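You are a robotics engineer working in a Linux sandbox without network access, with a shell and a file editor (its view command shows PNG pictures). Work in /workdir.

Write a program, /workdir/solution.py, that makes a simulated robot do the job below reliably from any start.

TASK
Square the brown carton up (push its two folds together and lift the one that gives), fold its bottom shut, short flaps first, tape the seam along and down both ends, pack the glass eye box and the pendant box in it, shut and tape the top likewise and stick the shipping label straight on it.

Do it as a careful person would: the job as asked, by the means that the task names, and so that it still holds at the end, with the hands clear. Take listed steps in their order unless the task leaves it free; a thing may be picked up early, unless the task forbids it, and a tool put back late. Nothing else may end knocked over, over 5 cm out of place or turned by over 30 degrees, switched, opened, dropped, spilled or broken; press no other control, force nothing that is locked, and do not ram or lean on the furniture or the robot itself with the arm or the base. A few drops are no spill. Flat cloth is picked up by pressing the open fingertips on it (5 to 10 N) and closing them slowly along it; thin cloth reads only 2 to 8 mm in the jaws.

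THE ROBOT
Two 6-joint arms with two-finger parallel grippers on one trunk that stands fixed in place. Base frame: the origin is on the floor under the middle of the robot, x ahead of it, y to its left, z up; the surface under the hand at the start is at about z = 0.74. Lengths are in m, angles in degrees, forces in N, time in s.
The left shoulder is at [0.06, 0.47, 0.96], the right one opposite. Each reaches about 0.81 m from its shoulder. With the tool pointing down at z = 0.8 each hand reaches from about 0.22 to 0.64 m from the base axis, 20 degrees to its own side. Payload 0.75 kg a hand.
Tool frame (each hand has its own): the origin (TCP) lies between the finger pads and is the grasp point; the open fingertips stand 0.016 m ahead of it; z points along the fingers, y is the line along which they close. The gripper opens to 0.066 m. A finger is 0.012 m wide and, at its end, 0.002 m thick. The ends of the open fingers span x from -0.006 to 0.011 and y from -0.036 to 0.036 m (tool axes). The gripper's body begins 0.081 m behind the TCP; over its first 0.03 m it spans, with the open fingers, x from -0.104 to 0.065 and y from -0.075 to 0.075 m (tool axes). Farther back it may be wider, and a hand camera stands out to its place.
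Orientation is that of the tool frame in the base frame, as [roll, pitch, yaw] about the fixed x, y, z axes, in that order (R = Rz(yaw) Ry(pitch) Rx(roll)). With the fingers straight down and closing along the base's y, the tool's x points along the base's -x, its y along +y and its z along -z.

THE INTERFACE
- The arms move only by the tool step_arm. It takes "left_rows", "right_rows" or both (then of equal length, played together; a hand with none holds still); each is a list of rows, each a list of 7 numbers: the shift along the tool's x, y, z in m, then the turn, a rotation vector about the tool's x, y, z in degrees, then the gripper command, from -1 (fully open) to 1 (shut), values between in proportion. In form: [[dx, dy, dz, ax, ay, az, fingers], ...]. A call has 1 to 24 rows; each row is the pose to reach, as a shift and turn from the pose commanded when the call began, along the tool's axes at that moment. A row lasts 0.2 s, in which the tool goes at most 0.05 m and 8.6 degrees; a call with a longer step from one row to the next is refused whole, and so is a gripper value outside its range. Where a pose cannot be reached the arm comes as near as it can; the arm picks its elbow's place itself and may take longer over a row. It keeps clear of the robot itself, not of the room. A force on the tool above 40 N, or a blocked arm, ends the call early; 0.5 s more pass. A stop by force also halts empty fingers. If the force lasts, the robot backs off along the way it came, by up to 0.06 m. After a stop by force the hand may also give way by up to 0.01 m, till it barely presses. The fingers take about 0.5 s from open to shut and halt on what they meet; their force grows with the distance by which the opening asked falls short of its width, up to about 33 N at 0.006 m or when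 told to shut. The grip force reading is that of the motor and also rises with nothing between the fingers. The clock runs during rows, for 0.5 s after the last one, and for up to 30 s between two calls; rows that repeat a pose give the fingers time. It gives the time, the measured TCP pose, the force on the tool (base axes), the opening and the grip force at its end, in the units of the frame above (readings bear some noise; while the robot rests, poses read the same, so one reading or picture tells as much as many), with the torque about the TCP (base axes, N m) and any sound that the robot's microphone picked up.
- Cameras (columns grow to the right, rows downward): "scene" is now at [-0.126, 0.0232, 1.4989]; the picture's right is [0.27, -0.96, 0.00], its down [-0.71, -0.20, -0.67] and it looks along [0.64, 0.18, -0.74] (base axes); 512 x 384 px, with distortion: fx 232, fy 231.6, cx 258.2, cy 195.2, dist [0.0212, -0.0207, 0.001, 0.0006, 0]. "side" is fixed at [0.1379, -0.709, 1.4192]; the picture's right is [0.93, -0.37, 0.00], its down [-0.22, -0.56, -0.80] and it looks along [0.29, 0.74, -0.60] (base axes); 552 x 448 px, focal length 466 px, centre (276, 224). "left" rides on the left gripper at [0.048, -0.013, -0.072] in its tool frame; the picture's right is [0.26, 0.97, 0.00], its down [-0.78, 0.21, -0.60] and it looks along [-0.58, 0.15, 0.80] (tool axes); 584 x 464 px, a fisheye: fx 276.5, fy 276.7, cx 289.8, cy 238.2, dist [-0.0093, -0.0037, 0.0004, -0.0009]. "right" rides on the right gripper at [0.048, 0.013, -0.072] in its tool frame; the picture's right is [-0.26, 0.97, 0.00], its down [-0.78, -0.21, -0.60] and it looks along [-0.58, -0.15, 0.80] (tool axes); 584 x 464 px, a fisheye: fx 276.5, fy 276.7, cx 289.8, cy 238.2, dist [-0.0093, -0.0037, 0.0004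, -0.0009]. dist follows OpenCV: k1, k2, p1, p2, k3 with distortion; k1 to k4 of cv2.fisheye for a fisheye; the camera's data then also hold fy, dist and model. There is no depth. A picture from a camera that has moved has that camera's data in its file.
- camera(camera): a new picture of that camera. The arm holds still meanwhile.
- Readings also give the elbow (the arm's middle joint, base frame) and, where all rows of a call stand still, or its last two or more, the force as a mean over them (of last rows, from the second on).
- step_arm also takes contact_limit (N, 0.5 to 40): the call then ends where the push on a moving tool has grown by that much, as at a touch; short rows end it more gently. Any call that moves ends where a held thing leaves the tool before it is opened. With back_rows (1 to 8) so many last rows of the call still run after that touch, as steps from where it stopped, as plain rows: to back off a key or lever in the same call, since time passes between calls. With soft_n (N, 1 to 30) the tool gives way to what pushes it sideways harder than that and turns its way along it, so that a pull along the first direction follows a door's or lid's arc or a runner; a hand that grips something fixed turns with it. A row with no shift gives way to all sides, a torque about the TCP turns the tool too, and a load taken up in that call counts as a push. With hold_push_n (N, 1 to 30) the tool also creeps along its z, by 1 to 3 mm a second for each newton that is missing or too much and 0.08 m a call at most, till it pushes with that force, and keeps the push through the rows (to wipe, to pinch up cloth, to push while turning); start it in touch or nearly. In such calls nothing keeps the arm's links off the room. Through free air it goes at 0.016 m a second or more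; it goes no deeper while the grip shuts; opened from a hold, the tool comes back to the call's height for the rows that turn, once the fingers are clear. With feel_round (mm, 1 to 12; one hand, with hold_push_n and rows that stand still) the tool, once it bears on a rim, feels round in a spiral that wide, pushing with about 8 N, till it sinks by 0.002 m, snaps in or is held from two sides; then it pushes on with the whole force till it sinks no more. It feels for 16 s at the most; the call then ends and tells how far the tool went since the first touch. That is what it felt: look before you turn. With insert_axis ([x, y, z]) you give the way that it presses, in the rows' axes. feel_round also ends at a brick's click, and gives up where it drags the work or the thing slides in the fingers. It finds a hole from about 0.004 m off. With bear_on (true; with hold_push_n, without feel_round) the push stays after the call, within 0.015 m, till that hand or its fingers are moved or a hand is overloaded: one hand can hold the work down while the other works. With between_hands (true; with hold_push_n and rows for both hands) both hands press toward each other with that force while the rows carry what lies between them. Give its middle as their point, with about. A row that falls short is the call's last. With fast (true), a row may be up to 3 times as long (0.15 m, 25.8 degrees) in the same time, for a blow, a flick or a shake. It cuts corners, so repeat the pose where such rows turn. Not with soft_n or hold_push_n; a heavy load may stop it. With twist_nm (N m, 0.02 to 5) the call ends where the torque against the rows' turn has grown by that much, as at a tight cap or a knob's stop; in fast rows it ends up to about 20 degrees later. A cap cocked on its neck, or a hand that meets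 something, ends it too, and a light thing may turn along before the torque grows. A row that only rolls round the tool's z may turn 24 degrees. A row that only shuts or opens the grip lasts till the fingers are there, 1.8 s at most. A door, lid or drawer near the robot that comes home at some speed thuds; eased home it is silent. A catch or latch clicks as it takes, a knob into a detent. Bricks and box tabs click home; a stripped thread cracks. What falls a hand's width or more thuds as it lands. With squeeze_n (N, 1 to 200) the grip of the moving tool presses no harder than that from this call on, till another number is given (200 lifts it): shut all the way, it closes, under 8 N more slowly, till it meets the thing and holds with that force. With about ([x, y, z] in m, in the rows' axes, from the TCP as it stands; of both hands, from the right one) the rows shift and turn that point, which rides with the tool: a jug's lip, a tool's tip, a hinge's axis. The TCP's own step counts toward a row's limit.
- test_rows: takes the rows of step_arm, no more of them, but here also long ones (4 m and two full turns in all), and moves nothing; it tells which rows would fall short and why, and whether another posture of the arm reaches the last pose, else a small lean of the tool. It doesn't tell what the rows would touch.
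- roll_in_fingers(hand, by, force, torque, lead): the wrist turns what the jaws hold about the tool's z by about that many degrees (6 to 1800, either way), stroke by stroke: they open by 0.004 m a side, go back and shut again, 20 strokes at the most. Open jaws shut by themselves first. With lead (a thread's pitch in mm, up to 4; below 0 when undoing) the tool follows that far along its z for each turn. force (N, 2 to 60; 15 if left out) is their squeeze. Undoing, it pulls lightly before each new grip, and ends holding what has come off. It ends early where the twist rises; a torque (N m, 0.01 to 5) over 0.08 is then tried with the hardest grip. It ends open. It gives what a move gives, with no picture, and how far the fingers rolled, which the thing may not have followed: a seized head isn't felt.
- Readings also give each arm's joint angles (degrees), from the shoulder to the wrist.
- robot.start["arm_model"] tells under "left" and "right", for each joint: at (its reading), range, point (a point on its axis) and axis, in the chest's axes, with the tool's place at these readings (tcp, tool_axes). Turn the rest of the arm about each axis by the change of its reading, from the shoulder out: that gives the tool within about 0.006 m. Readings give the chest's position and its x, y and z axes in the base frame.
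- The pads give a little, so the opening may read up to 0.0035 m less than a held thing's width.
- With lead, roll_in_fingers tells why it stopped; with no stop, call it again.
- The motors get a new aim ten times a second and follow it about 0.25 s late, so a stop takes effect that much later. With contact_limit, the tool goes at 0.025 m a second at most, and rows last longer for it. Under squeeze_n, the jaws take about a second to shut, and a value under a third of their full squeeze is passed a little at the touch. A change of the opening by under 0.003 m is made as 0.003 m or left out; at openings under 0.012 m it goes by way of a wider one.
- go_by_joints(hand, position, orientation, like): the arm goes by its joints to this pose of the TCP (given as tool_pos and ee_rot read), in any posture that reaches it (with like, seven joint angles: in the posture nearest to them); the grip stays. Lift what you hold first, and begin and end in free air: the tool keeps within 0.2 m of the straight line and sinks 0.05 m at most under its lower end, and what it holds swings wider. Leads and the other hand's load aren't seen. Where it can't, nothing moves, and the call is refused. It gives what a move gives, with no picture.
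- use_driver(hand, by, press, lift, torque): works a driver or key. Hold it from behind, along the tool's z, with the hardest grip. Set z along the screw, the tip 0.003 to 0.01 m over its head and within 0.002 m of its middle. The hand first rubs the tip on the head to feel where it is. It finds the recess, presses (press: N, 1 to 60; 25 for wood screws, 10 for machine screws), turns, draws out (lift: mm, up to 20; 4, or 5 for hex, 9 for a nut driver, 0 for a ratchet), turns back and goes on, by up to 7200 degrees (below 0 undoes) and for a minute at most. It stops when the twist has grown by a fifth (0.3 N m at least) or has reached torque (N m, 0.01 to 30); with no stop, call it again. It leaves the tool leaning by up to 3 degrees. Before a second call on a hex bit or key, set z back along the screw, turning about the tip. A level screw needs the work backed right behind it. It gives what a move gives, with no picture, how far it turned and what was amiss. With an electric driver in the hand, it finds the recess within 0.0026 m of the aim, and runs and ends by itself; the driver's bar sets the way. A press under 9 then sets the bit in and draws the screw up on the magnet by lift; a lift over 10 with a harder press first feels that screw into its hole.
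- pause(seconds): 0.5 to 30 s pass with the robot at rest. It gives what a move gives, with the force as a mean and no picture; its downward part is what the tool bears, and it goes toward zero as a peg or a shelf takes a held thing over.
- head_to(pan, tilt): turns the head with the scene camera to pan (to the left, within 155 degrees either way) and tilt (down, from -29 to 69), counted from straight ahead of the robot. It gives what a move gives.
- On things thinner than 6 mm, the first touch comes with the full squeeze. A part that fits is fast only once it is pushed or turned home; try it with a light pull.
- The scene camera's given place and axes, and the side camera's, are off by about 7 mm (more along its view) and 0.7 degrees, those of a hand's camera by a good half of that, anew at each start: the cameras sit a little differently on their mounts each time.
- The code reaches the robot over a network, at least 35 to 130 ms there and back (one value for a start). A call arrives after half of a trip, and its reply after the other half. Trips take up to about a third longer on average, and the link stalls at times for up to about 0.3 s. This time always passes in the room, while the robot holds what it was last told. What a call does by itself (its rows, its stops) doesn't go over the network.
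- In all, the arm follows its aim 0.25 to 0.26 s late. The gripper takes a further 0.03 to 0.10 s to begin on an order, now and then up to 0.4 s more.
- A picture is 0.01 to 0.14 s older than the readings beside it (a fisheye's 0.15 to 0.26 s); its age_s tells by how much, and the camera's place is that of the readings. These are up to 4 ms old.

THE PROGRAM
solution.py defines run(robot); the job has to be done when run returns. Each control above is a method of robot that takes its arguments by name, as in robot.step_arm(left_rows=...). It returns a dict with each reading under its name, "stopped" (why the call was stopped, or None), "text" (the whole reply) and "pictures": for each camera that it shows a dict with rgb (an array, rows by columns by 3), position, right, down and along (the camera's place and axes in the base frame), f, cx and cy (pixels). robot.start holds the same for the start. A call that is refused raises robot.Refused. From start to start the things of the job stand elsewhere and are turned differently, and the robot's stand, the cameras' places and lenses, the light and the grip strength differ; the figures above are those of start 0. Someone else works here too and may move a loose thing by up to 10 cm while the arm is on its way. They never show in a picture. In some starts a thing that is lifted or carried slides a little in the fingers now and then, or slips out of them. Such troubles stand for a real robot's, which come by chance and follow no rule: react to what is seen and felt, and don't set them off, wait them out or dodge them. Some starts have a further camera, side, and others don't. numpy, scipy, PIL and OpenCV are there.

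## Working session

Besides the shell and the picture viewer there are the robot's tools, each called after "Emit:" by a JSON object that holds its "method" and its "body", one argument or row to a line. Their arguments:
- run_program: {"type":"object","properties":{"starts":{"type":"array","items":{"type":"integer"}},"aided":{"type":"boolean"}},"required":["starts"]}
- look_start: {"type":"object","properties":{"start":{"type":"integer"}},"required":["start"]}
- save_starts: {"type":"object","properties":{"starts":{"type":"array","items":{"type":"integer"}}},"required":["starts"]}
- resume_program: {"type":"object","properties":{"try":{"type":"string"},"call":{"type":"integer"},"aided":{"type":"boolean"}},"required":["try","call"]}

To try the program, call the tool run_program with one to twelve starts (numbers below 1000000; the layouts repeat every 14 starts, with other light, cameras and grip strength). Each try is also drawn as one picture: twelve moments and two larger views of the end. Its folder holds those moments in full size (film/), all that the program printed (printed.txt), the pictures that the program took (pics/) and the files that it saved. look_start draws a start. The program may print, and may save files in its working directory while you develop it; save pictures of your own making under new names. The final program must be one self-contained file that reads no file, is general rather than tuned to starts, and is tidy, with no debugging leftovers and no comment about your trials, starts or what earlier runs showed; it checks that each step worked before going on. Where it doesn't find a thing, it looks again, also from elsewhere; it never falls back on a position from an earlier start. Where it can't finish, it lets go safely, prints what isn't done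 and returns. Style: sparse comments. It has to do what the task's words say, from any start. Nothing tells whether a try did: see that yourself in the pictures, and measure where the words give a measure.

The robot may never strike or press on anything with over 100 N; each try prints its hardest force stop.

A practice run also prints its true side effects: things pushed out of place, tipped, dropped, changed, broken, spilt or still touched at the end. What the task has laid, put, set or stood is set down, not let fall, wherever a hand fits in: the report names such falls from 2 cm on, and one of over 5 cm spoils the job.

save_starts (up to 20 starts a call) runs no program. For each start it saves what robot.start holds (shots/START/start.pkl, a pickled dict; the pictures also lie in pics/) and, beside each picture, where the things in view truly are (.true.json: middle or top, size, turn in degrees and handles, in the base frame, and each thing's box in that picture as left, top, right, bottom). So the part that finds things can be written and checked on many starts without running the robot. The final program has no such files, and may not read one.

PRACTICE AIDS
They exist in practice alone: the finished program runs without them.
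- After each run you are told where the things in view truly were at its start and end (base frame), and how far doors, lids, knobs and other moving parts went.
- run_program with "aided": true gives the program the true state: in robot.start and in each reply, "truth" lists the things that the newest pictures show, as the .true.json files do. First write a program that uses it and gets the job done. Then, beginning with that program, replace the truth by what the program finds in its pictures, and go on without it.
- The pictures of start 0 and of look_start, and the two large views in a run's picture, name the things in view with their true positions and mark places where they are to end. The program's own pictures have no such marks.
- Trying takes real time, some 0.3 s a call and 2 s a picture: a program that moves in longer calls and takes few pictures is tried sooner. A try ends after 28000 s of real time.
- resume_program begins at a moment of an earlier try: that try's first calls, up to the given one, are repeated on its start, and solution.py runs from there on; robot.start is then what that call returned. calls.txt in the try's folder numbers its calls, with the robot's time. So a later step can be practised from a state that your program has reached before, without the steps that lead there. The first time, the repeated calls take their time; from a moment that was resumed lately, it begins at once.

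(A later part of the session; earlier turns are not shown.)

```bash
cd /workdir; ls; wc -l src/*.py; cat src/a_geo.py
```

```text
dev
lg
pics
runs
shots
solution.py
src
start0
tmp
  146 src/a_geo.py
  187 src/b_rig.py
  115 src/c_things.py
   61 src/dry.py
  444 src/e_job.py
   12 src/mk.py
    4 src/sub.py
   19 src/x1.py
  100 src/z_dev.py
 1088 total
"""Squares up a flat carton, shuts and tapes its bottom, packs it, shuts and tapes its top and labels it."""
from contextlib import suppress
from dataclasses import dataclass, field, replace

import cv2
import numpy as np
from scipy import ndimage
from scipy.optimize import least_squares
from scipy.spatial.transform import Rotation

X, Y, Z = np.eye(3)
SIDE = {'left': 1.0, 'right': -1.0}
TABLE = 0.74
OPEN, SHUT = -1.0, 1.0


class Trouble(Exception):
    """A step did not work."""


# ---------------------------------------------------------------- geometry

def unit(v):
    return np.asarray(v, float) / np.linalg.norm(v)


def turn(vector):
    return Rotation.from_rotvec(vector, degrees=True).as_matrix()


def rot(axis, angle):
    x, y, z = unit(axis)
    k = np.array([[0, -z, y], [z, 0, -x], [-y, x, 0]])
    return np.eye(3) + sin(angle) * k + (1 - cos(angle)) * k @ k


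def rotvec(R):
    return Rotation.from_matrix(R).as_rotvec(degrees=True)


def sin(angle):
    return np.sin(np.radians(angle))


def cos(angle):
    return np.cos(np.radians(angle))


def heading(v):
    return np.degrees(np.arctan2(v[1], v[0]))


def wrap(angle, period=360, around=0):
    return (angle - around + period / 2) % period - period / 2 + around


def mix(a, b, t):
    return np.asarray(a) * (1 - t) + np.asarray(b) * t


def frame(z, y):
    z = unit(z)
    y = unit(y - z * (y @ z))
    return np.c_[np.cross(y, z), y, z]


def tool(az, tilt, roll=0):
    """Fingers down, then swung by tilt toward the heading az."""
    return rot(Z, az) @ rot(Y, 180 - tilt) @ rot(Z, roll)


TIP = np.array([0.0025, 0, 0.016])


def by_tip(point, R, grip=None):
    return point - R @ TIP, R, grip


def jaws(width):
    return 1 - width / 0.033


# ---------------------------------------------------------------- the arms

LIMITS = np.array([[-175, 175], [-104, 70], [2, 178], [-175, 175], [-105, 126], [-175, 175.0]])
UPPER_ARM, FOREARM, HAND = np.array([0.05955, 0, 0.3]), 0.3, 0.1997


def shoulder(hand):
    return np.array([0.06, 0.47 * SIDE[hand], 0.96])


def forward(hand, q):
    """Tool position and orientation, elbow and wrist at the joint angles q."""
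    s = -SIDE[hand]
    upper = rot(Z, s * q[0]) @ rot(Y, q[1])
    fore = upper @ rot(Y, q[2])
    R = fore @ rot(Z, s * q[3]) @ rot(Y, q[4]) @ rot(Z, s * q[5])
    elbow = shoulder(hand) + upper @ UPPER_ARM
    wrist = elbow + FOREARM * fore[:, 2]
    return wrist + HAND * R[:, 2], R, elbow, wrist


def inverse(hand, p, R, wrist_up=False):
    """Joint angles for a tool pose, or None out of reach."""
    s = -SIDE[hand]
    w = p - HAND * R[:, 2] - shoulder(hand)
    a, crank = np.linalg.norm(UPPER_ARM), np.arctan2(UPPER_ARM[0], UPPER_ARM[2])
    c = (w @ w - a * a - FOREARM ** 2) / (2 * a * FOREARM)
    if abs(c) > 1:
        return None
    bend = np.arccos(c)
    lift = np.arctan2(np.hypot(w[0], w[1]), w[2]) - np.arctan2(FOREARM * np.sin(bend), a + FOREARM * c) - crank
    az = np.arctan2(w[1], w[0])
    M = (rot(Z, np.degrees(az)) @ rot(Y, np.degrees(lift + bend + crank))).T @ R
    k = -1 if wrist_up else 1
    return np.degrees([s * az, lift, bend + crank, s * np.arctan2(k * M[1, 2], k * M[0, 2]),
                       k * np.arccos(np.clip(M[2, 2], -1, 1)), s * np.arctan2(k * M[2, 1], -k * M[2, 0])])


def joint_margin(q):
    return -99 if q is None else min((q - LIMITS[:, 0]).min(), (LIMITS[:, 1] - q).min(), abs(q[4]) - 2)


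def box_points(low, high, gap):
    grid = [np.linspace(a, b, int(np.ceil((b - a) / gap)) + 1) for a, b in zip(low, high)]
    P = np.stack(np.meshgrid(*grid), -1).reshape(-1, 3)
    return P[(np.isclose(P, low) | np.isclose(P, high)).any(1)]


def box_distance(P, centre, R, size):
    d = np.abs((P - centre) @ R) - np.asarray(size) / 2
    return np.linalg.norm(np.maximum(d, 0), axis=-1) + np.minimum(d.max(-1), 0)


# Rail, motor, the two cameras and the wrist, in tool millimetres.
HAND_PARTS = [((-28, -75, -94), (25, 75, -67)), ((-38, -30, -132), (15, 30, -94)), ((-125, -25, -130), (-60, 25, -85)),
              ((40, -28, -88), (65, 28, -66)), ((-22, -22, -200), (22, 22, -132))]
HAND_BODY = np.vstack([box_points(low, high, 20) for low, high in HAND_PARTS]) / 1000


def hand_points(p, R, grip):
    fingers = [(x, side * (16.5 * (1 - grip) + y), 16 - 61 * t) for t in np.linspace(0, 1, 6) for side in (-1, 1)
               for x in np.linspace(-3.5 - 23.5 * t, 8.5 + 21.5 * t, 3) for y in (0, 2 + 25 * t)]
    return p + np.vstack([HAND_BODY, np.array(fingers) / 1000]) @ R.T
```

```bash
cd /workdir; cat src/b_rig.py src/c_things.py
```

```text
class Arm:
    """One arm: its calibration, the pose aimed at and the command that stands for it."""

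    def __init__(self, name):
        self.name = name
        self.cal = np.zeros(15)  # joint offsets, camera turn, camera shift and shoulder shift, in degrees and mm
        self.slack = np.zeros(6)
        self.grip = OPEN
        self.wrist_up = False
        self.sent_is_exact = False

    def read(self, reply):
        key = self.name + '_'
        self.q = np.delete(reply[key + 'joint angles'], 2)
        R = Rotation.from_euler('xyz', reply[key + 'ee_rot'], degrees=True).as_matrix()
        self.reading = np.array(reply[key + 'tool_pos']), R
        self.width = reply[key + 'width']
        self.force = np.array(reply[key + 'ft_force'])

    def true_pose(self):
        p, R = forward(self.name, self.q + self.cal[:6])[:2]
        p0, R0 = forward(self.name, self.q)[:2]
        return self.reading[0] + p - p0 + self.cal[12:] / 1000, R @ R0.T @ self.reading[1]

    def tip(self):
        p, R = self.true_pose()
        return p + R @ TIP

    def aim_here(self):
        self.p, self.R = self.true_pose()
        self.sent, self.sent_is_exact = self.reading, False

    def joints(self, p, R):
        q = inverse(self.name, p - self.cal[12:] / 1000, R, self.wrist_up)
        return None if q is None else q - self.cal[:6]

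    def pose(self, q):
        p, R = forward(self.name, q + self.cal[:6])[:2]
        return p + self.cal[12:] / 1000, R

    def commands(self, path):
        """Leads each pose by what the joints will lose to their weight and friction."""
        last, slack, out = self.joints(self.p, self.R), self.slack, []
        for p, R, grip in path:
            q = self.joints(p, R)
            if joint_margin(q) < 0:
                raise Trouble(f'the {self.name} hand cannot reach {np.round(p, 3)}')
            if last is not None:
                slack = np.clip(slack + (q - last) / 0.15, -1, 1)
            last = q
            tcp, _, elbow, wrist = forward(self.name, q)
            load = sum(w * np.hypot(*(a - shoulder(self.name))[:2]) for w, a in ((8.8, elbow), (8.8, wrist), (4.9, tcp)))
            lead = slack * [0.18, 0.23 + 0.06 * load, 0.52, 0.27, 0.27, 0.2] - [0, 0.15 + 0.1 * load, 0.5, 0, 0, 0]
            out.append((*forward(self.name, q + lead)[:2], grip, slack))
        return out

    def complete(self, p=None, R=None, grip=None):
        return self.p if p is None else np.array(p, float), self.R if R is None else R, self.grip if grip is None else grip


class Rig:
    """Moves the arms in true base coordinates."""

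    def __init__(self, robot):
        self.robot = robot
        self.arms = {name: Arm(name) for name in SIDE}
        self.left, self.right = self.arms['left'], self.arms['right']
        self.heard = ''
        self.take(robot.start)
        for arm in self.arms.values():
            arm.aim_here()

    def take(self, reply):
        for arm in self.arms.values():
            arm.read(reply)
        self.heard += ' '.join(line for line in reply['text'].split('\n') if line.startswith('heard'))
        return reply

    def pause(self, seconds):
        self.take(self.robot.pause(seconds=seconds))

    def by_joints(self, arm, command, like):
        angles = Rotation.from_matrix(command[1]).as_euler('xyz', degrees=True)
        self.take(self.robot.go_by_joints(hand=arm.name, position=list(command[0]), orientation=list(angles),
                                          like=list(np.insert(like, 2, 0))))
        arm.sent, arm.sent_is_exact = command, True

    def resync(self, hand):
        """After a stop the command is known only roughly; a move by joints sets it anew."""
        arm = self.arms[hand]
        if not arm.sent_is_exact:
            with suppress(self.robot.Refused):
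                self.by_joints(arm, arm.sent, arm.q)

    def bend_wrist(self, hand, up):
        """Takes the wrist through its straight pose, which only a move by joints can do."""
        arm = self.arms[hand]
        if arm.wrist_up != up:
            q = np.array([25, -15, 115, 0, 16 if up else -16, 0.0])
            self.travel(**{hand: arm.pose(q)})
            q[4] *= -1
            self.by_joints(arm, forward(hand, q)[:2], q)
            arm.wrist_up, (arm.p, arm.R) = up, arm.pose(q)

    def play(self, paths, **options):
        """Runs lists of (position, orientation, grip), one for each hand that moves."""
        count = max(map(len, paths.values()))
        paths = {h: [self.arms[h].complete(*pose) for pose in path + path[-1:] * (count - len(path))]
                 for h, path in paths.items()}
        plans = {h: self.arms[h].commands(path) for h, path in paths.items()}
        self.heard = ''
        for first in range(0, count, 24):
            last, rows = min(first + 24, count), {}
            for h, plan in plans.items():
                p0, R0 = self.arms[h].sent
                rows[h + '_rows'] = [[*(R0.T @ (p - p0)), *rotvec(R0.T @ R), float(g)] for p, R, g, _ in plan[first:last]]
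            why = self.take(self.robot.step_arm(**rows, **options))['stopped']
            for h, plan in plans.items():
                arm = self.arms[h]
                arm.p, arm.R, arm.grip = paths[h][last - 1]
                arm.sent, arm.slack = plan[last - 1][:2], plan[last - 1][3]
                if why:
                    arm.aim_here()
            if why:
                raise Trouble(why)

    def line(self, step=0.032, swing=6, hold=0, options=None, **targets):
        """Straight moves of one or both hands; parts of a target that are None stay as they are."""
        ends = {h: self.arms[h].complete(*target) for h, target in targets.items()}
        turns = {h: rotvec(R @ self.arms[h].R.T) for h, (_, R, _) in ends.items()}
        count = 1 + int(max(max(np.linalg.norm(ends[h][0] - self.arms[h].p) / step, np.linalg.norm(turns[h]) / swing)
                            for h in ends))
        times = [*np.arange(1, count + 1) / count, *[1] * hold]
        self.play({h: [(mix(self.arms[h].p, p, t), turn(turns[h] * t) @ self.arms[h].R, grip) for t in times]
                   for h, (p, _, grip) in ends.items()}, **(options or {}))

    def move(self, hand, pose, step=0.032, swing=6, hold=0, **options):
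        self.line(step, swing, hold, options, **{hand: pose})

    def shift(self, hand, by, **more):
        self.move(hand, (self.arms[hand].p + by,), **more)

    def grip(self, hold=3, **grips):
        self.line(hold=hold, **{hand: (None, None, grip) for hand, grip in grips.items()})

    def follow(self, hand, path):
        self.move(hand, path[0])
        self.play({hand: path[1:]})

    def settle(self, hand, pose, within=0.002, **more):
        """Moves there and then takes up what error is left."""
        self.move(hand, pose, **more)
        for _ in range(3):
            error = pose[0] - self.arms[hand].true_pose()[0]
            if np.linalg.norm(error) < within:
                break
            self.shift(hand, 0.8 * error)

    def touch_down(self, hand, within=0.024):
        """Lowers the hand in small steps till it no longer follows; returns the fingertips' height."""
        arm = self.arms[hand]
        for _ in range(int(within / 0.003)):
            before = arm.tip()[2]
            self.shift(hand, -0.003 * Z)
            if before - arm.tip()[2] < 0.0012 and arm.true_pose()[0][2] - arm.p[2] > 0.002:
                return arm.tip()[2]
        raise Trouble(f'the {hand} hand found nothing to touch')

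    def travel(self, **targets):
        """Long moves through free air, with the joints turning evenly."""
        ways, count = {}, 1
        for h, target in targets.items():
            self.resync(h)
            arm = self.arms[h]
            p, R, grip = arm.complete(*target)
            start, end = arm.joints(arm.p, arm.R), arm.joints(p, R)
            if joint_margin(end) < 0:
                raise Trouble(f'the {h} hand cannot reach {np.round(p, 3)}')
            ways[h] = arm.q if start is None else start, end, grip
            poses = [arm.pose(mix(*ways[h][:2], t)) for t in np.linspace(0, 1, 11)]
            for a, b in zip(poses, poses[1:]):
                rows = max(np.linalg.norm(a[0] - b[0]) / 0.035, np.linalg.norm(rotvec(a[1].T @ b[1])) / 6.5)
                count = max(count, 1 + int(10 * rows), 1 + int(np.abs(end - ways[h][0]).max() / 9))
        self.play({h: [(*self.arms[h].pose(mix(start, end, i / count)), grip) for i in range(1, count + 1)]
                   for h, (start, end, grip) in ways.items()})


# ---------------------------------------------------------------- the things

HALF_LONG, HALF_WIDE, WALL, CARD, FLAP = 0.1068, 0.0938, 0.086, 0.0035, 0.094
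FLAPS = 'LRFK'  # the short flaps at -u and +u, the long ones at -v and +v


@dataclass
class Carton:
    """Own axes: u along the seam, v across it, w toward the end being worked on.

    That end faces up at pitch 0 and the robot at pitch 90. The walls meet at `shear` degrees.
    """
    centre: np.ndarray
    az: float
    pitch: float = 0.0
    shear: float = 90.0
    flaps: dict = field(default_factory=lambda: dict.fromkeys(FLAPS, 0.0))
    far_end_shut: bool = False

    @property
    def R(self):
        return rot(Z, self.az) @ rot(X, self.pitch)

    def at(self, u, v, w):
        """A point measured from the middle of the rim."""
        return self.centre + self.R @ [u, v, w + WALL / 2]

    def hinge(self, name, angle):
        """Middle of a flap's crease and the directions up the flap, to its inner side and along the crease."""
        slant = np.array([cos(self.shear), sin(self.shear), 0])
        sign = -1 if name in 'LF' else 1
        if name in 'LR':
            middle, crease, outward = sign * HALF_LONG * X - 0.004 * Z, slant, sign * np.cross(slant, Z)
        else:
            middle, crease, outward = sign * HALF_WIDE * slant, X, sign * Y
        up, inner = Z * cos(angle) - outward * sin(angle), -outward * cos(angle) - Z * sin(angle)
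        return self.at(*middle), self.R @ up, self.R @ inner, self.R @ crease

    def pinch(self, name, angle, aside, lean, grip, back=0.0, radius=0.074):
        """Jaws round a short flap, aside from its middle and leaning along its edge."""
        hinge, up, _, crease = self.hinge(name, angle)
        R = frame(crease * sin(lean) - up * cos(lean), np.cross(up, crease))
        return hinge + up * radius + crease * aside - back * R[:, 2], R, grip

    def push(self, name, angle, radius, aside, R, grip=SHUT, off=0.003):
        """Fingertip on the outer face of a flap."""
        hinge, up, inner, crease = self.hinge(name, angle)
        return by_tip(hinge + up * radius + crease * aside - inner * off, R, grip)

    def with_flaps(self, **angles):
        return replace(self, flaps={**self.flaps, **angles})

    def with_shear(self, shear):
        """The same carton lying on the same wall."""
        move = HALF_WIDE * np.array([cos(shear) - cos(self.shear), sin(shear) - sin(self.shear), 0])
        return replace(self, centre=self.centre + self.R @ move, shear=shear)

    def placed(self, xy, az):
        return replace(self, centre=np.array([xy[0], xy[1], self.centre[2]]), az=az)

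    def panels(self):
        """Walls and flaps as (centre, axes, size)."""
        out = []
        for name in FLAPS:
            short = name in 'LR'
            length = 2 * (HALF_WIDE if short else HALF_LONG)
            hinge, up, inner, crease = self.hinge(name, 0)
            middle = hinge - up * ((hinge - self.centre) @ up)
            out.append((middle, np.c_[up, inner, crease], (WALL, CARD, length + CARD)))
            for mirror, angle in ((np.eye(3), self.flaps[name]), (np.eye(3) - 2 * np.outer(up, up), 90 * self.far_end_shut)):
                hinge, *axes = self.hinge(name, angle)
                axes = np.column_stack(axes)
                out.append((middle + mirror @ (hinge + axes[:, 0] * FLAP / 2 - middle), mirror @ axes,
                            (FLAP, CARD, length - 0.009)))
        return out


@dataclass
class Block:
    """Something that stands on the table."""
    xy: np.ndarray
    yaw: float
    size: tuple

    def at(self, x, y, z):
        return np.array([*self.xy, TABLE]) + rot(Z, self.yaw) @ [x, y, z]

    def panels(self):
        return [(self.at(0, 0, self.size[2] / 2), rot(Z, self.yaw), self.size)]


class Gun(Block):
    def panels(self):
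        handle = self.at(-0.092, -0.014, 0.029), rot(Z, self.yaw), (0.122, 0.024, 0.04)
        head = self.at(0.115, -0.03, 0.029), rot(Z, self.yaw), (0.077, 0.065, 0.058)
        return [handle, head] + [(self.at(0.034, 0.008, 0.029), rot(Z, a), (0.108, 0.045, 0.058)) for a in (0, 45, 90, 135)]


class Feeder(Block):
    """Placed by the label, which sticks out over its near edge."""

    def panels(self):
        return [(self.at(0.026, 0, 0.0375), rot(Z, self.yaw), (0.118, 0.12, 0.075)),
                (self.at(0, 0, 0.074), rot(Z, self.yaw), (*self.size[:2], 0.002))]


LABEL = (0.114, 0.092, 0.075)
BOXES = {'pendant box': (0.13, 0.052, 0.04), 'glass eye box': (0.11, 0.055, 0.05)}
GUN = (0.307, 0.125, 0.058)
GUN_GRIP = (-0.06, -0.014, 0.025)
# Once lifted, the gun swings in the jaws till its handle rests on the hand.
ROLLER_IN_HAND, GUN_IN_HAND = np.array([-0.1613, -0.0381, 0.1233]), tool(0, 38).T
ROLLER = 0.011
```

```bash
cd /workdir; cat src/e_job.py
```

```text
# ---------------------------------------------------------------- the job

PARK = {h: (np.array([0.30, 0.33 * s, 1.05]), tool(-35 * s, 10), OPEN) for h, s in SIDE.items()}
FOLD_SPOT, FOLD_AZ = (0.39, -0.08), -88
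TAPE_SPOT, TAPE_AZ = (0.385, -0.075), -45
FLIP_SPOT = (0.41, -0.075)
PACK_SPOT = (0.37, -0.06)
AJAR = jaws(0.052)


def both(poses):
    """Turns a list of poses for both hands into a list for each hand."""
    return {hand: [pose[hand] for pose in poses] for hand in SIDE}


class Job:
    def __init__(self, robot):
        self.rig = Rig(robot)
        self.eyes = Eyes(self.rig)
        self.carton = None
        self.things = {}

    def look(self, **flaps):
        self.carton = self.eyes.carton(self.carton.with_flaps(**flaps))
        return self.carton

    def rise(self, *hands, height=1.02):
        arms = [self.rig.arms[h] for h in hands]
        self.rig.line(**{a.name: ([a.p[0], a.p[1] + 0.03 * SIDE[a.name], max(a.p[2], height)],) for a in arms})

    def park(self, *hands):
        for hand in hands:
            self.rig.bend_wrist(hand, up=False)
        self.rig.travel(**{hand: PARK[hand] for hand in hands})

    def room(self, hand, poses, carton, skip=None):
        """The least gap between the hand and the things at these poses; negative if out of reach."""
        arm = self.rig.arms[hand]
        if min(joint_margin(arm.joints(*pose[:2])) for pose in poses) < 5:
            return -1
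        points = np.vstack([hand_points(*pose) for pose in poses])
        panels = [panel for name, thing in self.things.items() if name != skip for panel in thing.panels()]
        gaps = [box_distance(points, *panel).min() for panel in panels]
        body = np.vstack([pose[0] + HAND_BODY @ pose[1].T for pose in poses])
        return min(gaps + [box_distance(body, *panel).min() for panel in carton.panels()])

    def survey(self):
        self.park(*SIDE)
        self.carton, self.things = self.eyes.survey()

    # ------------------------------------------------------------ squaring up and turning over

    def square_up(self):
        rig, carton = self.rig, self.carton
        Q, foot = rot(Z, carton.az), carton.with_shear(0).centre
        foot[2] = TABLE
        foot -= Q @ [0, 0.01, 0]

        def roomiest(hand, u, choices):
            """The first choice that has room enough, else the best."""
            return max(choices, key=lambda R: min(0.012, self.room(
                hand, [by_tip(foot + Q @ [v, 0, 0], R, jaws(0.04 * (hand == 'right'))) for v in u],
                carton.with_shear(42) if hand == 'left' else carton)))

        stop = roomiest('left', (-0.123, -0.107), [Q @ tool(az, tilt) for tilt in (16, 12, 20) for az in (0, -15, -30, 15, -45)])
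        lifter = roomiest('right', (0.307,), [Q @ tool(180, tilt) for tilt in (21, 18, 15)])
        ground = dict.fromkeys(SIDE, 0.0)

        def left(u, z):
            return by_tip(foot + Q @ [u, 0, z + ground['left']], stop, SHUT)

        def right(u, z):
            return by_tip(foot + Q @ [u, 0, z + ground['right']], lifter, jaws(0.04))

        def arc(first, last, radius):
            rig.play({'right': [right(0.105 + radius * cos(t) + 0.004 * sin(t), radius * sin(t) + 0.004)
                                for t in np.linspace(first, last, int((last - first) / 2.5) + 1)]})

        rig.travel(left=left(-0.123, 0.12), right=right(0.307, 0.12))
        rig.line(left=left(-0.123, 0.025), right=right(0.307, 0.025))
        rig.line(step=0.008, left=left(-0.123, 0.008), right=right(0.307, 0.008))
        ground = {hand: rig.touch_down(hand) - TABLE for hand in SIDE}

        def diagonal():
            return np.linalg.norm(rig.right.tip() - rig.left.tip())

        for push, height in ((0.04, 0.005), (0.048, 0.003), (0.056, 0.007)):
            rig.line(step=0.008, left=left(-0.12, 0.002), right=right(0.305, height))
            rig.line(step=0.004, left=left(-0.103, 0.001), right=right(0.277, height))
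            rig.move('right', right(0.275, 0.022), step=0.003)
            self.look()
            rig.line(step=0.004, left=left(-0.1, 0.001), right=right(0.295 - 0.7 * push, 0.022))
            self.look()
            rig.line(step=0.004, left=left(-0.097, 0.001), right=right(0.295 - push, 0.022))
            self.look()
            flat = diagonal()
            rig.line(step=0.006, left=left(-0.103, 0.001), right=right(0.105 + 0.172 * cos(20), 0.172 * sin(20) + 0.004))
            arc(20, 36, 0.172)
            if diagonal() < flat - 0.007:
                break
            rig.move('right', right(0.277, height), step=0.008)
        else:
            raise Trouble('the carton does not open')
        self.carton = carton.with_shear(36)
        self.look()
        rig.shift('left', Q @ [-0.015, 0, 0.03], step=0.01)
        rig.shift('left', Q @ [-0.17, 0, 0.14])
        arc(36, 88, 0.174)
        arc(88, 128, 0.177)
        rig.pause(12)
        rig.shift('right', Q @ [0.02, 0, 0.04], step=0.005)
        rig.shift('right', Q @ [0.15, 0, 0.06], step=0.005)
        self.park(*SIDE)
        self.carton = carton.with_shear(78)
        self.look()

    def stand_up(self, spot, az):
        """Takes the lying carton by its near short flaps and turns that end up."""
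        rig, carton = self.rig, self.carton

        def hands(carton, grip, bend=0, back=0.0):
            return {h: carton.pinch(name, -bend, 0.05, -18, grip, back, 0.07) for h, name in zip(SIDE, 'LR')}

        rig.travel(**hands(replace(carton, centre=carton.centre + 0.12 * Z), AJAR, back=0.07))
        rig.line(**hands(carton, AJAR, back=0.06))
        rig.line(step=0.01, **hands(carton, AJAR))
        rig.grip(left=SHUT, right=SHUT)
        carton = carton.with_shear(90)
        rig.line(step=0.005, swing=2, **hands(carton, SHUT))
        way = [hands(replace(carton, centre=carton.centre + 0.02 * t * Z), SHUT) for t in (0.25, 0.5, 0.75, 1)]
        below = WALL / 2 + (2 * CARD if carton.far_end_shut else FLAP)
        for t in np.linspace(0, 1, 25)[1:]:
            pitch = 90 * (1 - t)
            height = TABLE + 0.02 + below * cos(pitch) + HALF_WIDE * sin(pitch)
            now = replace(carton, centre=np.array([*mix(carton.centre[:2], spot, t), height]), pitch=pitch,
                          az=mix(carton.az, az, t))
            way.append(hands(now, SHUT, 42 * min(1, 1.5 * t)))
        rig.play(both(way))
        now.centre[2] = TABLE + below - 0.001
        rig.line(step=0.005, **hands(now, SHUT, 42))
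        rig.line(**hands(now, SHUT, 24))
        rig.line(hold=2, **hands(now, AJAR, 22))
        self.carton = now
        self.look(L=-21, R=-21)

    def flip(self):
        """Squeezes the end walls between the fingertips and lays the carton down, open end toward the robot."""
        rig, carton = self.rig, self.carton

        def hands(carton, gap):
            return {h: by_tip(carton.at(-s * (HALF_LONG + CARD / 2 + gap), -0.045, -WALL / 2),
                              carton.R @ rot(X, 45) @ tool(90 - 90 * s, 90), OPEN) for h, s in SIDE.items()}

        for hand in SIDE:
            rig.bend_wrist(hand, up=True)
        rig.travel(**hands(replace(carton, centre=carton.centre + 0.12 * Z), 0.025))
        rig.line(**hands(carton, 0.02))
        rig.line(step=0.006, **hands(carton, -0.009))
        way = [hands(replace(carton, centre=carton.centre + 0.02 * t * Z), -0.009) for t in (0.25, 0.5, 0.75, 1)]
        for t in np.linspace(0, 1, 25)[1:]:
            height = TABLE + 0.02 + (WALL / 2 + FLAP) * cos(90 * t) + HALF_WIDE * sin(90 * t)
            now = replace(carton, centre=np.array([*mix(carton.centre[:2], FLIP_SPOT, t), height]), pitch=-90 * t)
            way.append(hands(now, -0.009))
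        rig.play(both(way))
        now.centre[2] = TABLE + HALF_WIDE
        rig.line(step=0.005, **hands(now, -0.009))
        rig.line(step=0.008, **hands(now, 0.025))
        self.rise(*SIDE)
        self.park(*SIDE)
        self.carton = Carton(now.centre, now.az, 90, far_end_shut=True)
        self.look()

    # ------------------------------------------------------------ folding

    def fold_short_flaps(self):
        rig, carton = self.rig, self.carton

        def hands(carton, left, right, grip, back=0.0):
            return dict(left=carton.pinch('L', left, 0.03, 0, grip, back), right=carton.pinch('R', right, 0.04, 36, grip, back))

        left, right = carton.flaps['L'], carton.flaps['R']
        if carton.far_end_shut:
            rig.travel(**hands(carton, left, right, AJAR, 0.06))
        rig.line(step=0.015, **hands(carton, left, right, AJAR))
        rig.grip(left=SHUT, right=SHUT)
        carton = carton.placed(FOLD_SPOT, FOLD_AZ)
        rig.line(step=0.01, **hands(replace(carton, centre=carton.centre + 0.003 * Z), -28, -22, SHUT))
        rig.line(**hands(replace(carton, centre=carton.centre - 0.002 * Z), -30, -22, SHUT))
        rig.play({'right': [hands(carton, -30, t, SHUT)['right'] for t in (*np.linspace(-22, 46, 14), *np.linspace(46, 22, 6))]})
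        rig.grip(hold=2, right=AJAR)
        rig.shift('right', -0.06 * rig.right.R[:, 2])
        self.carton = carton
        carton = self.look(L=-30, R=20)

        def upright(angle):
            rest = (95 - angle) / 75
            return carton.R @ rot(Y, 15 * rest) @ tool(90, 1 + 12 * rest)

        rig.move('right', carton.push('R', 22, 0.13, -0.016, upright(20), AJAR, 0.04))
        rig.follow('right', [carton.push('R', t, 0.07, -0.016, upright(t)) for t in np.linspace(0, 95, 14)])
        carton = self.look(R=92)
        rig.move('left', carton.pinch('L', -21, 0.03, 0, AJAR), hold=2)
        rig.shift('left', 0.02 * Y - 0.05 * rig.left.R[:, 2])
        R = carton.R @ tool(0, 48)
        rig.move('left', carton.push('L', -21, 0.13, -0.016, R, off=0.03))
        rig.follow('left', [carton.push('L', t, 0.075 - 0.025 * max(0, t / 95), -0.008, R) for t in np.linspace(-42, 95, 18)])
        carton = self.look(L=85)

        # The right hand spreads its fingers over both flaps.
        way = []
        for t in np.linspace(0, 1, 8):
            R = carton.R @ rot(Y, 7 * np.sqrt(abs(sin(180 * t)))) @ tool(90, 1 + 11 * t)
            way.append(by_tip(carton.at(0.036, -0.016, -0.008) + R[:, 1] * 0.033 * t, R, 1 - 2 * t))
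        rig.follow('right', way + way[-1:] * 2)
        rig.shift('left', carton.R @ [-0.04, 0, 0.03])
        rig.shift('left', carton.R @ [-0.04, 0, 0.04])
        self.look(L=90, R=95)

    def fold_long_flaps(self):
        rig, carton = self.rig, self.carton

        def far(angle):
            rest = (90 - angle) / 90
            return carton.R @ rot(X, -8 * rest) @ tool(0, 45 + 8 * rest)

        rig.move('left', carton.push('K', -25, 0.068, -0.135, far(0)))
        rig.follow('left', [carton.push('K', t, 0.065, -0.075, far(t)) for t in np.linspace(-25, 93, 18)])
        carton = self.look(K=89)
        R = carton.R @ tool(90, 3)
        rig.shift('right', carton.R @ [0.04, 0, 0.03])
        rig.move('right', by_tip(carton.at(0.04, 0.05, 0.025), R))
        rig.move('right', by_tip(carton.at(0.04, 0.05, -0.005), R), step=0.01)
        rig.shift('left', carton.R @ [-0.065, 0, 0.06])
        carton = self.look(L=90, R=90, K=90)

        def near(angle):
            return carton.R @ rot(X, 15 * (90 - max(angle, 0)) / 90) @ tool(0, 42)

        rig.move('left', carton.push('F', -25, 0.07, -0.135, near(0)))
        rig.follow('left', [carton.push('F', t, 0.07, -0.07, near(t)) for t in np.linspace(-25, 94, 18)])
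        carton = self.look(F=90)

        # The left hand spreads its fingers over the seam and stands up on it.
        way = []
        for t in np.linspace(0, 1, 8):
            R = carton.R @ rot(X, 8 * np.sqrt(abs(sin(180 * t)))) @ tool(0, 42)
            way.append(by_tip(carton.at(-0.072, -0.025 - 0.008 * t, -0.006) + R[:, 1] * 0.033 * t, R, 1 - 2 * t))
        rig.follow('left', way + way[-1:] * 2)
        rig.shift('right', carton.R @ [0.04, 0.01, 0.03])
        self.look()

    # ------------------------------------------------------------ sliding the shut carton

    def pads(self, line, height):
        """Both hands upright on the lid, either side of its middle along the heading `line`."""
        rim, along = self.carton.at(0, 0, height), rot(Z, line)
        return {h: by_tip(rim + along @ [-0.075 * s, 0, 0], along @ rot(Y, -6 * s) @ tool(60, 3), jaws(0.014))
                for h, s in SIDE.items()}

    def holder(self, height, tilt=10):
        """The open left hand astride the seam."""
        return by_tip(self.carton.at(-0.078, 0, height), self.carton.R @ tool(0, tilt), OPEN)

    def drag(self, spot, az):
        """Takes the carton along under both hands."""
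        rig, carton = self.rig, self.carton
        goal = carton.placed(spot, az)
        count = 1 + int(max(abs(az - carton.az) / 3.5, np.linalg.norm(goal.centre - carton.centre) / 0.008))
        way = []
        for t in [*np.arange(1, count + 1) / count, 1]:
            Q = rot(Z, t * (az - carton.az))
            way.append({h: (mix(carton.centre, goal.centre, t) + Q @ (arm.p - carton.centre), Q @ arm.R)
                        for h, arm in rig.arms.items()})
        rig.play(both(way))
        self.carton = goal
        return self.look()

    def slide_to(self, spot, az):
        """Turns the carton in strokes; the left hand stays on it at the end."""
        rig = self.rig
        for _ in range(6):
            todo = az - self.carton.az
            if abs(todo) < 3 and np.linalg.norm(self.carton.centre[:2] - spot) < 0.012:
                break
            stroke = todo / np.ceil(abs(todo) / 70)
            line = -65 - stroke / 2
            rig.travel(**self.pads(line, 0.03))
            rig.line(step=0.01, **self.pads(line, -0.004))
            self.drag(spot, self.carton.az + stroke)
            rig.line(**{h: (arm.p + 0.035 * Z,) for h, arm in rig.arms.items()})
            self.look()
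        self.carton.az = wrap(self.carton.az, 180, -70)

    def to_tape_spot(self):
        rig = self.rig
        R = self.carton.R @ rot(Y, 6) @ tool(90, 0)
        rig.move('right', by_tip(self.carton.at(0.08, -0.062, 0.025), R, jaws(0.014)))
        rig.line(step=0.012, left=self.holder(-0.005), right=by_tip(self.carton.at(0.08, -0.062, -0.004), R))
        for _ in range(3):
            if abs(self.drag(TAPE_SPOT, TAPE_AZ).az - TAPE_AZ) < 2.5:
                break
        rig.shift('right', self.carton.R @ [0.004, 0, 0.012])
        rig.shift('right', self.carton.R @ [0.09, 0, 0.03])
        self.look()

    def half_turn(self):
        self.slide_to(TAPE_SPOT, TAPE_AZ - 180)
        self.rise('right')
        self.park('right')
        self.rig.move('left', self.holder(0.03))
        self.rig.move('left', self.holder(-0.005), step=0.01)

    # ------------------------------------------------------------ taping

    def gun_grasp(self, gun, lift=0.0, grip=None):
        p = gun.at(*GUN_GRIP)
        tilts = [t for t in range(26, -1, -2) if all(
            (q := self.rig.right.joints(p + z * Z, tool(gun.yaw, t))) is not None and q[4] > 12 for z in (0, 0.1))]
        if not tilts:
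            raise Trouble('the tape gun is out of reach')
        return p + lift * Z, tool(gun.yaw, tilts[0]), grip

    def take_gun(self):
        rig, gun = self.rig, self.things['gun']
        self.rise('right')
        rig.travel(right=self.gun_grasp(gun, 0.14, AJAR))
        gun = self.things['gun'] = self.eyes.gun(gun)
        rig.settle('right', self.gun_grasp(gun, 0.04))
        rig.settle('right', self.gun_grasp(gun), step=0.01)
        rig.grip(hold=4, right=SHUT)
        rig.shift('right', 0.04 * Z, step=0.008)
        rig.shift('right', [-0.03, 0, 0.24], step=0.025)
        self.check_gun()

    def check_gun(self):
        if self.rig.right.width < 0.012:
            raise Trouble('the tape gun slipped out of the hand')

    def put_gun_back(self):
        rig, gun = self.rig, self.things['gun']
        rig.travel(right=self.gun_grasp(gun, 0.28))
        rig.move('right', self.gun_grasp(gun, 0.07))
        rig.settle('right', self.gun_grasp(gun), step=0.01)
        rig.grip(hold=2, right=AJAR)
        rig.shift('right', 0.14 * Z)

    def roller(self, u, w, dip):
        """The right hand's pose with the roller's axle at (u, w) over the seam and the gun dipping by `dip`."""
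        R = self.carton.R @ rot(Y, 180 - dip) @ rot(X, 90) @ GUN_IN_HAND.T
        return self.carton.at(u, 0, w) - R @ ROLLER_IN_HAND, R, SHUT

    def roll(self, *corners, step=0.008):
        way = []
        for a, b in zip(corners, corners[1:]):
            count = 1 + int(max(np.hypot(a[0] - b[0], a[1] - b[1]) / step, abs(a[2] - b[2]) / 3.5))
            way += [self.roller(*mix(a, b, i / count)) for i in range(1, count + 1)]
        self.rig.play({'right': way})
        self.check_gun()

    def bring_gun(self):
        rig, wall = self.rig, HALF_LONG + CARD / 2 + ROLLER
        self.look()
        rig.travel(right=self.roller(wall + 0.05, 0.06, 25))
        rig.move('right', self.roller(wall + 0.02, -0.055, 20))
        rig.settle('right', self.roller(wall + 0.012, -0.055, 20))

    def lay_tape(self):
        """Rolls a strip up the right end wall and along the seam to past its middle."""
        rig, wall = self.rig, HALF_LONG + CARD / 2 + ROLLER
        for depth in np.arange(0, 0.031, 0.004):
            rig.move('right', self.roller(wall - depth, -0.055, 20), step=0.004)
            if 'rip' in rig.heard:
                break
        u, top = wall - depth - 0.002, ROLLER + CARD / 2
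        self.roll((u, -0.055, 20), (u, -0.005, 20))
        self.look()
        self.roll((u, -0.005, 20), (wall - 0.012, top, 25), (HALF_LONG - 0.004, top - 0.004, 40), (HALF_LONG - 0.008, top - 0.006, 70), step=0.004)
        self.look()
        rig.move('left', self.holder(-0.004, 45), step=0.015)
        self.roll((HALF_LONG - 0.008, top - 0.006, 70), (0.01, top - 0.006, 70))
        rig.shift('left', self.carton.R @ [-0.02, 0, 0.03])
        rig.shift('left', self.carton.R @ [-0.12, 0, 0.04])
        self.roll((0.01, top - 0.006, 70), (-0.03, top - 0.006, 70))
        self.roll((-0.03, top - 0.006, 70), (-0.03, 0.05, 70), (0.08, 0.06, 70), step=0.012)
        self.look()

    # ------------------------------------------------------------ packing

    def pack(self, name, slot, lean):
        rig, arm = self.rig, self.rig.left
        box = self.things[name]
        height = box.size[2] - 0.014

        def grasp(box, flip, lift=0.0, grip=OPEN):
            return box.at(0, 0, height + lift), tool(box.yaw + flip, 14), grip

        flip = max((0, 180), key=lambda flip: self.room('left', [grasp(box, flip, z) for z in (0, 0.05, 0.1, 0.2)], self.carton, name))
        rig.travel(left=grasp(box, flip, 0.2))
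        rig.move('left', grasp(box, flip, 0.06))
        box = self.eyes.box(name, box)
        rig.settle('left', grasp(box, flip, 0.035))
        rig.settle('left', grasp(box, flip), step=0.008)
        rig.move('left', (None, None, SHUT), hold=6, squeeze_n=12)
        rig.shift('left', 0.22 * Z, step=0.025)
        carton = self.look()

        def inside(lift, ahead=0.0):
            R = carton.R @ rot(Y, -lean) @ tool(90, 14)
            return carton.at(slot, ahead, height + lift - WALL + 0.027 * sin(lean)), R

        rig.travel(left=(carton.at(-0.04, -0.005, 0.16), carton.R @ tool(90, 14)))
        rig.move('left', inside(0.14, -0.005))
        rig.move('left', inside(0.02, -0.005), step=0.012)
        rig.move('left', inside(0, -0.005), step=0.005)
        self.look()
        rig.grip(left=OPEN)
        rig.move('left', inside(0.14, -0.005), step=0.015)
        rig.move('left', (carton.at(-0.08, 0, 0.16), carton.R @ tool(90, 14)), squeeze_n=200)
        del self.things[name]
        self.look()

    def clear_of_flaps(self):
        self.rig.line(**{h: (arm.p - 0.06 * arm.R[:, 2] - 0.02 * X + 0.01 * SIDE[h] * Y,) for h, arm in self.rig.arms.items()})
        self.park(*SIDE)
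        self.look()

    def steps(self):
        def shut_and_tape(end):
            piece = [self.take_gun, self.bring_gun, self.lay_tape, self.put_gun_back]
            return [(f'folding the {end} shut', step) for step in (self.fold_short_flaps, self.fold_long_flaps)] + [
                (f'taping the {end}', step) for step in (self.to_tape_spot, *piece, self.half_turn, *piece)]

        return [('squaring the carton up', self.survey),
                ('squaring the carton up', self.square_up),
                ('folding the bottom shut', lambda: self.stand_up(FOLD_SPOT, FOLD_AZ)),
                *shut_and_tape('bottom'),
                ('packing the boxes', lambda: (self.slide_to(TAPE_SPOT, -90), self.park(*SIDE))),
                ('packing the boxes', self.flip),
                ('packing the boxes', lambda: (self.stand_up(PACK_SPOT, -90), self.clear_of_flaps())),
                ('packing the boxes', lambda: self.pack('pendant box', 0.036, 14)),
                ('packing the boxes', lambda: self.pack('glass eye box', -0.036, 0)),
                *shut_and_tape('top')]
```

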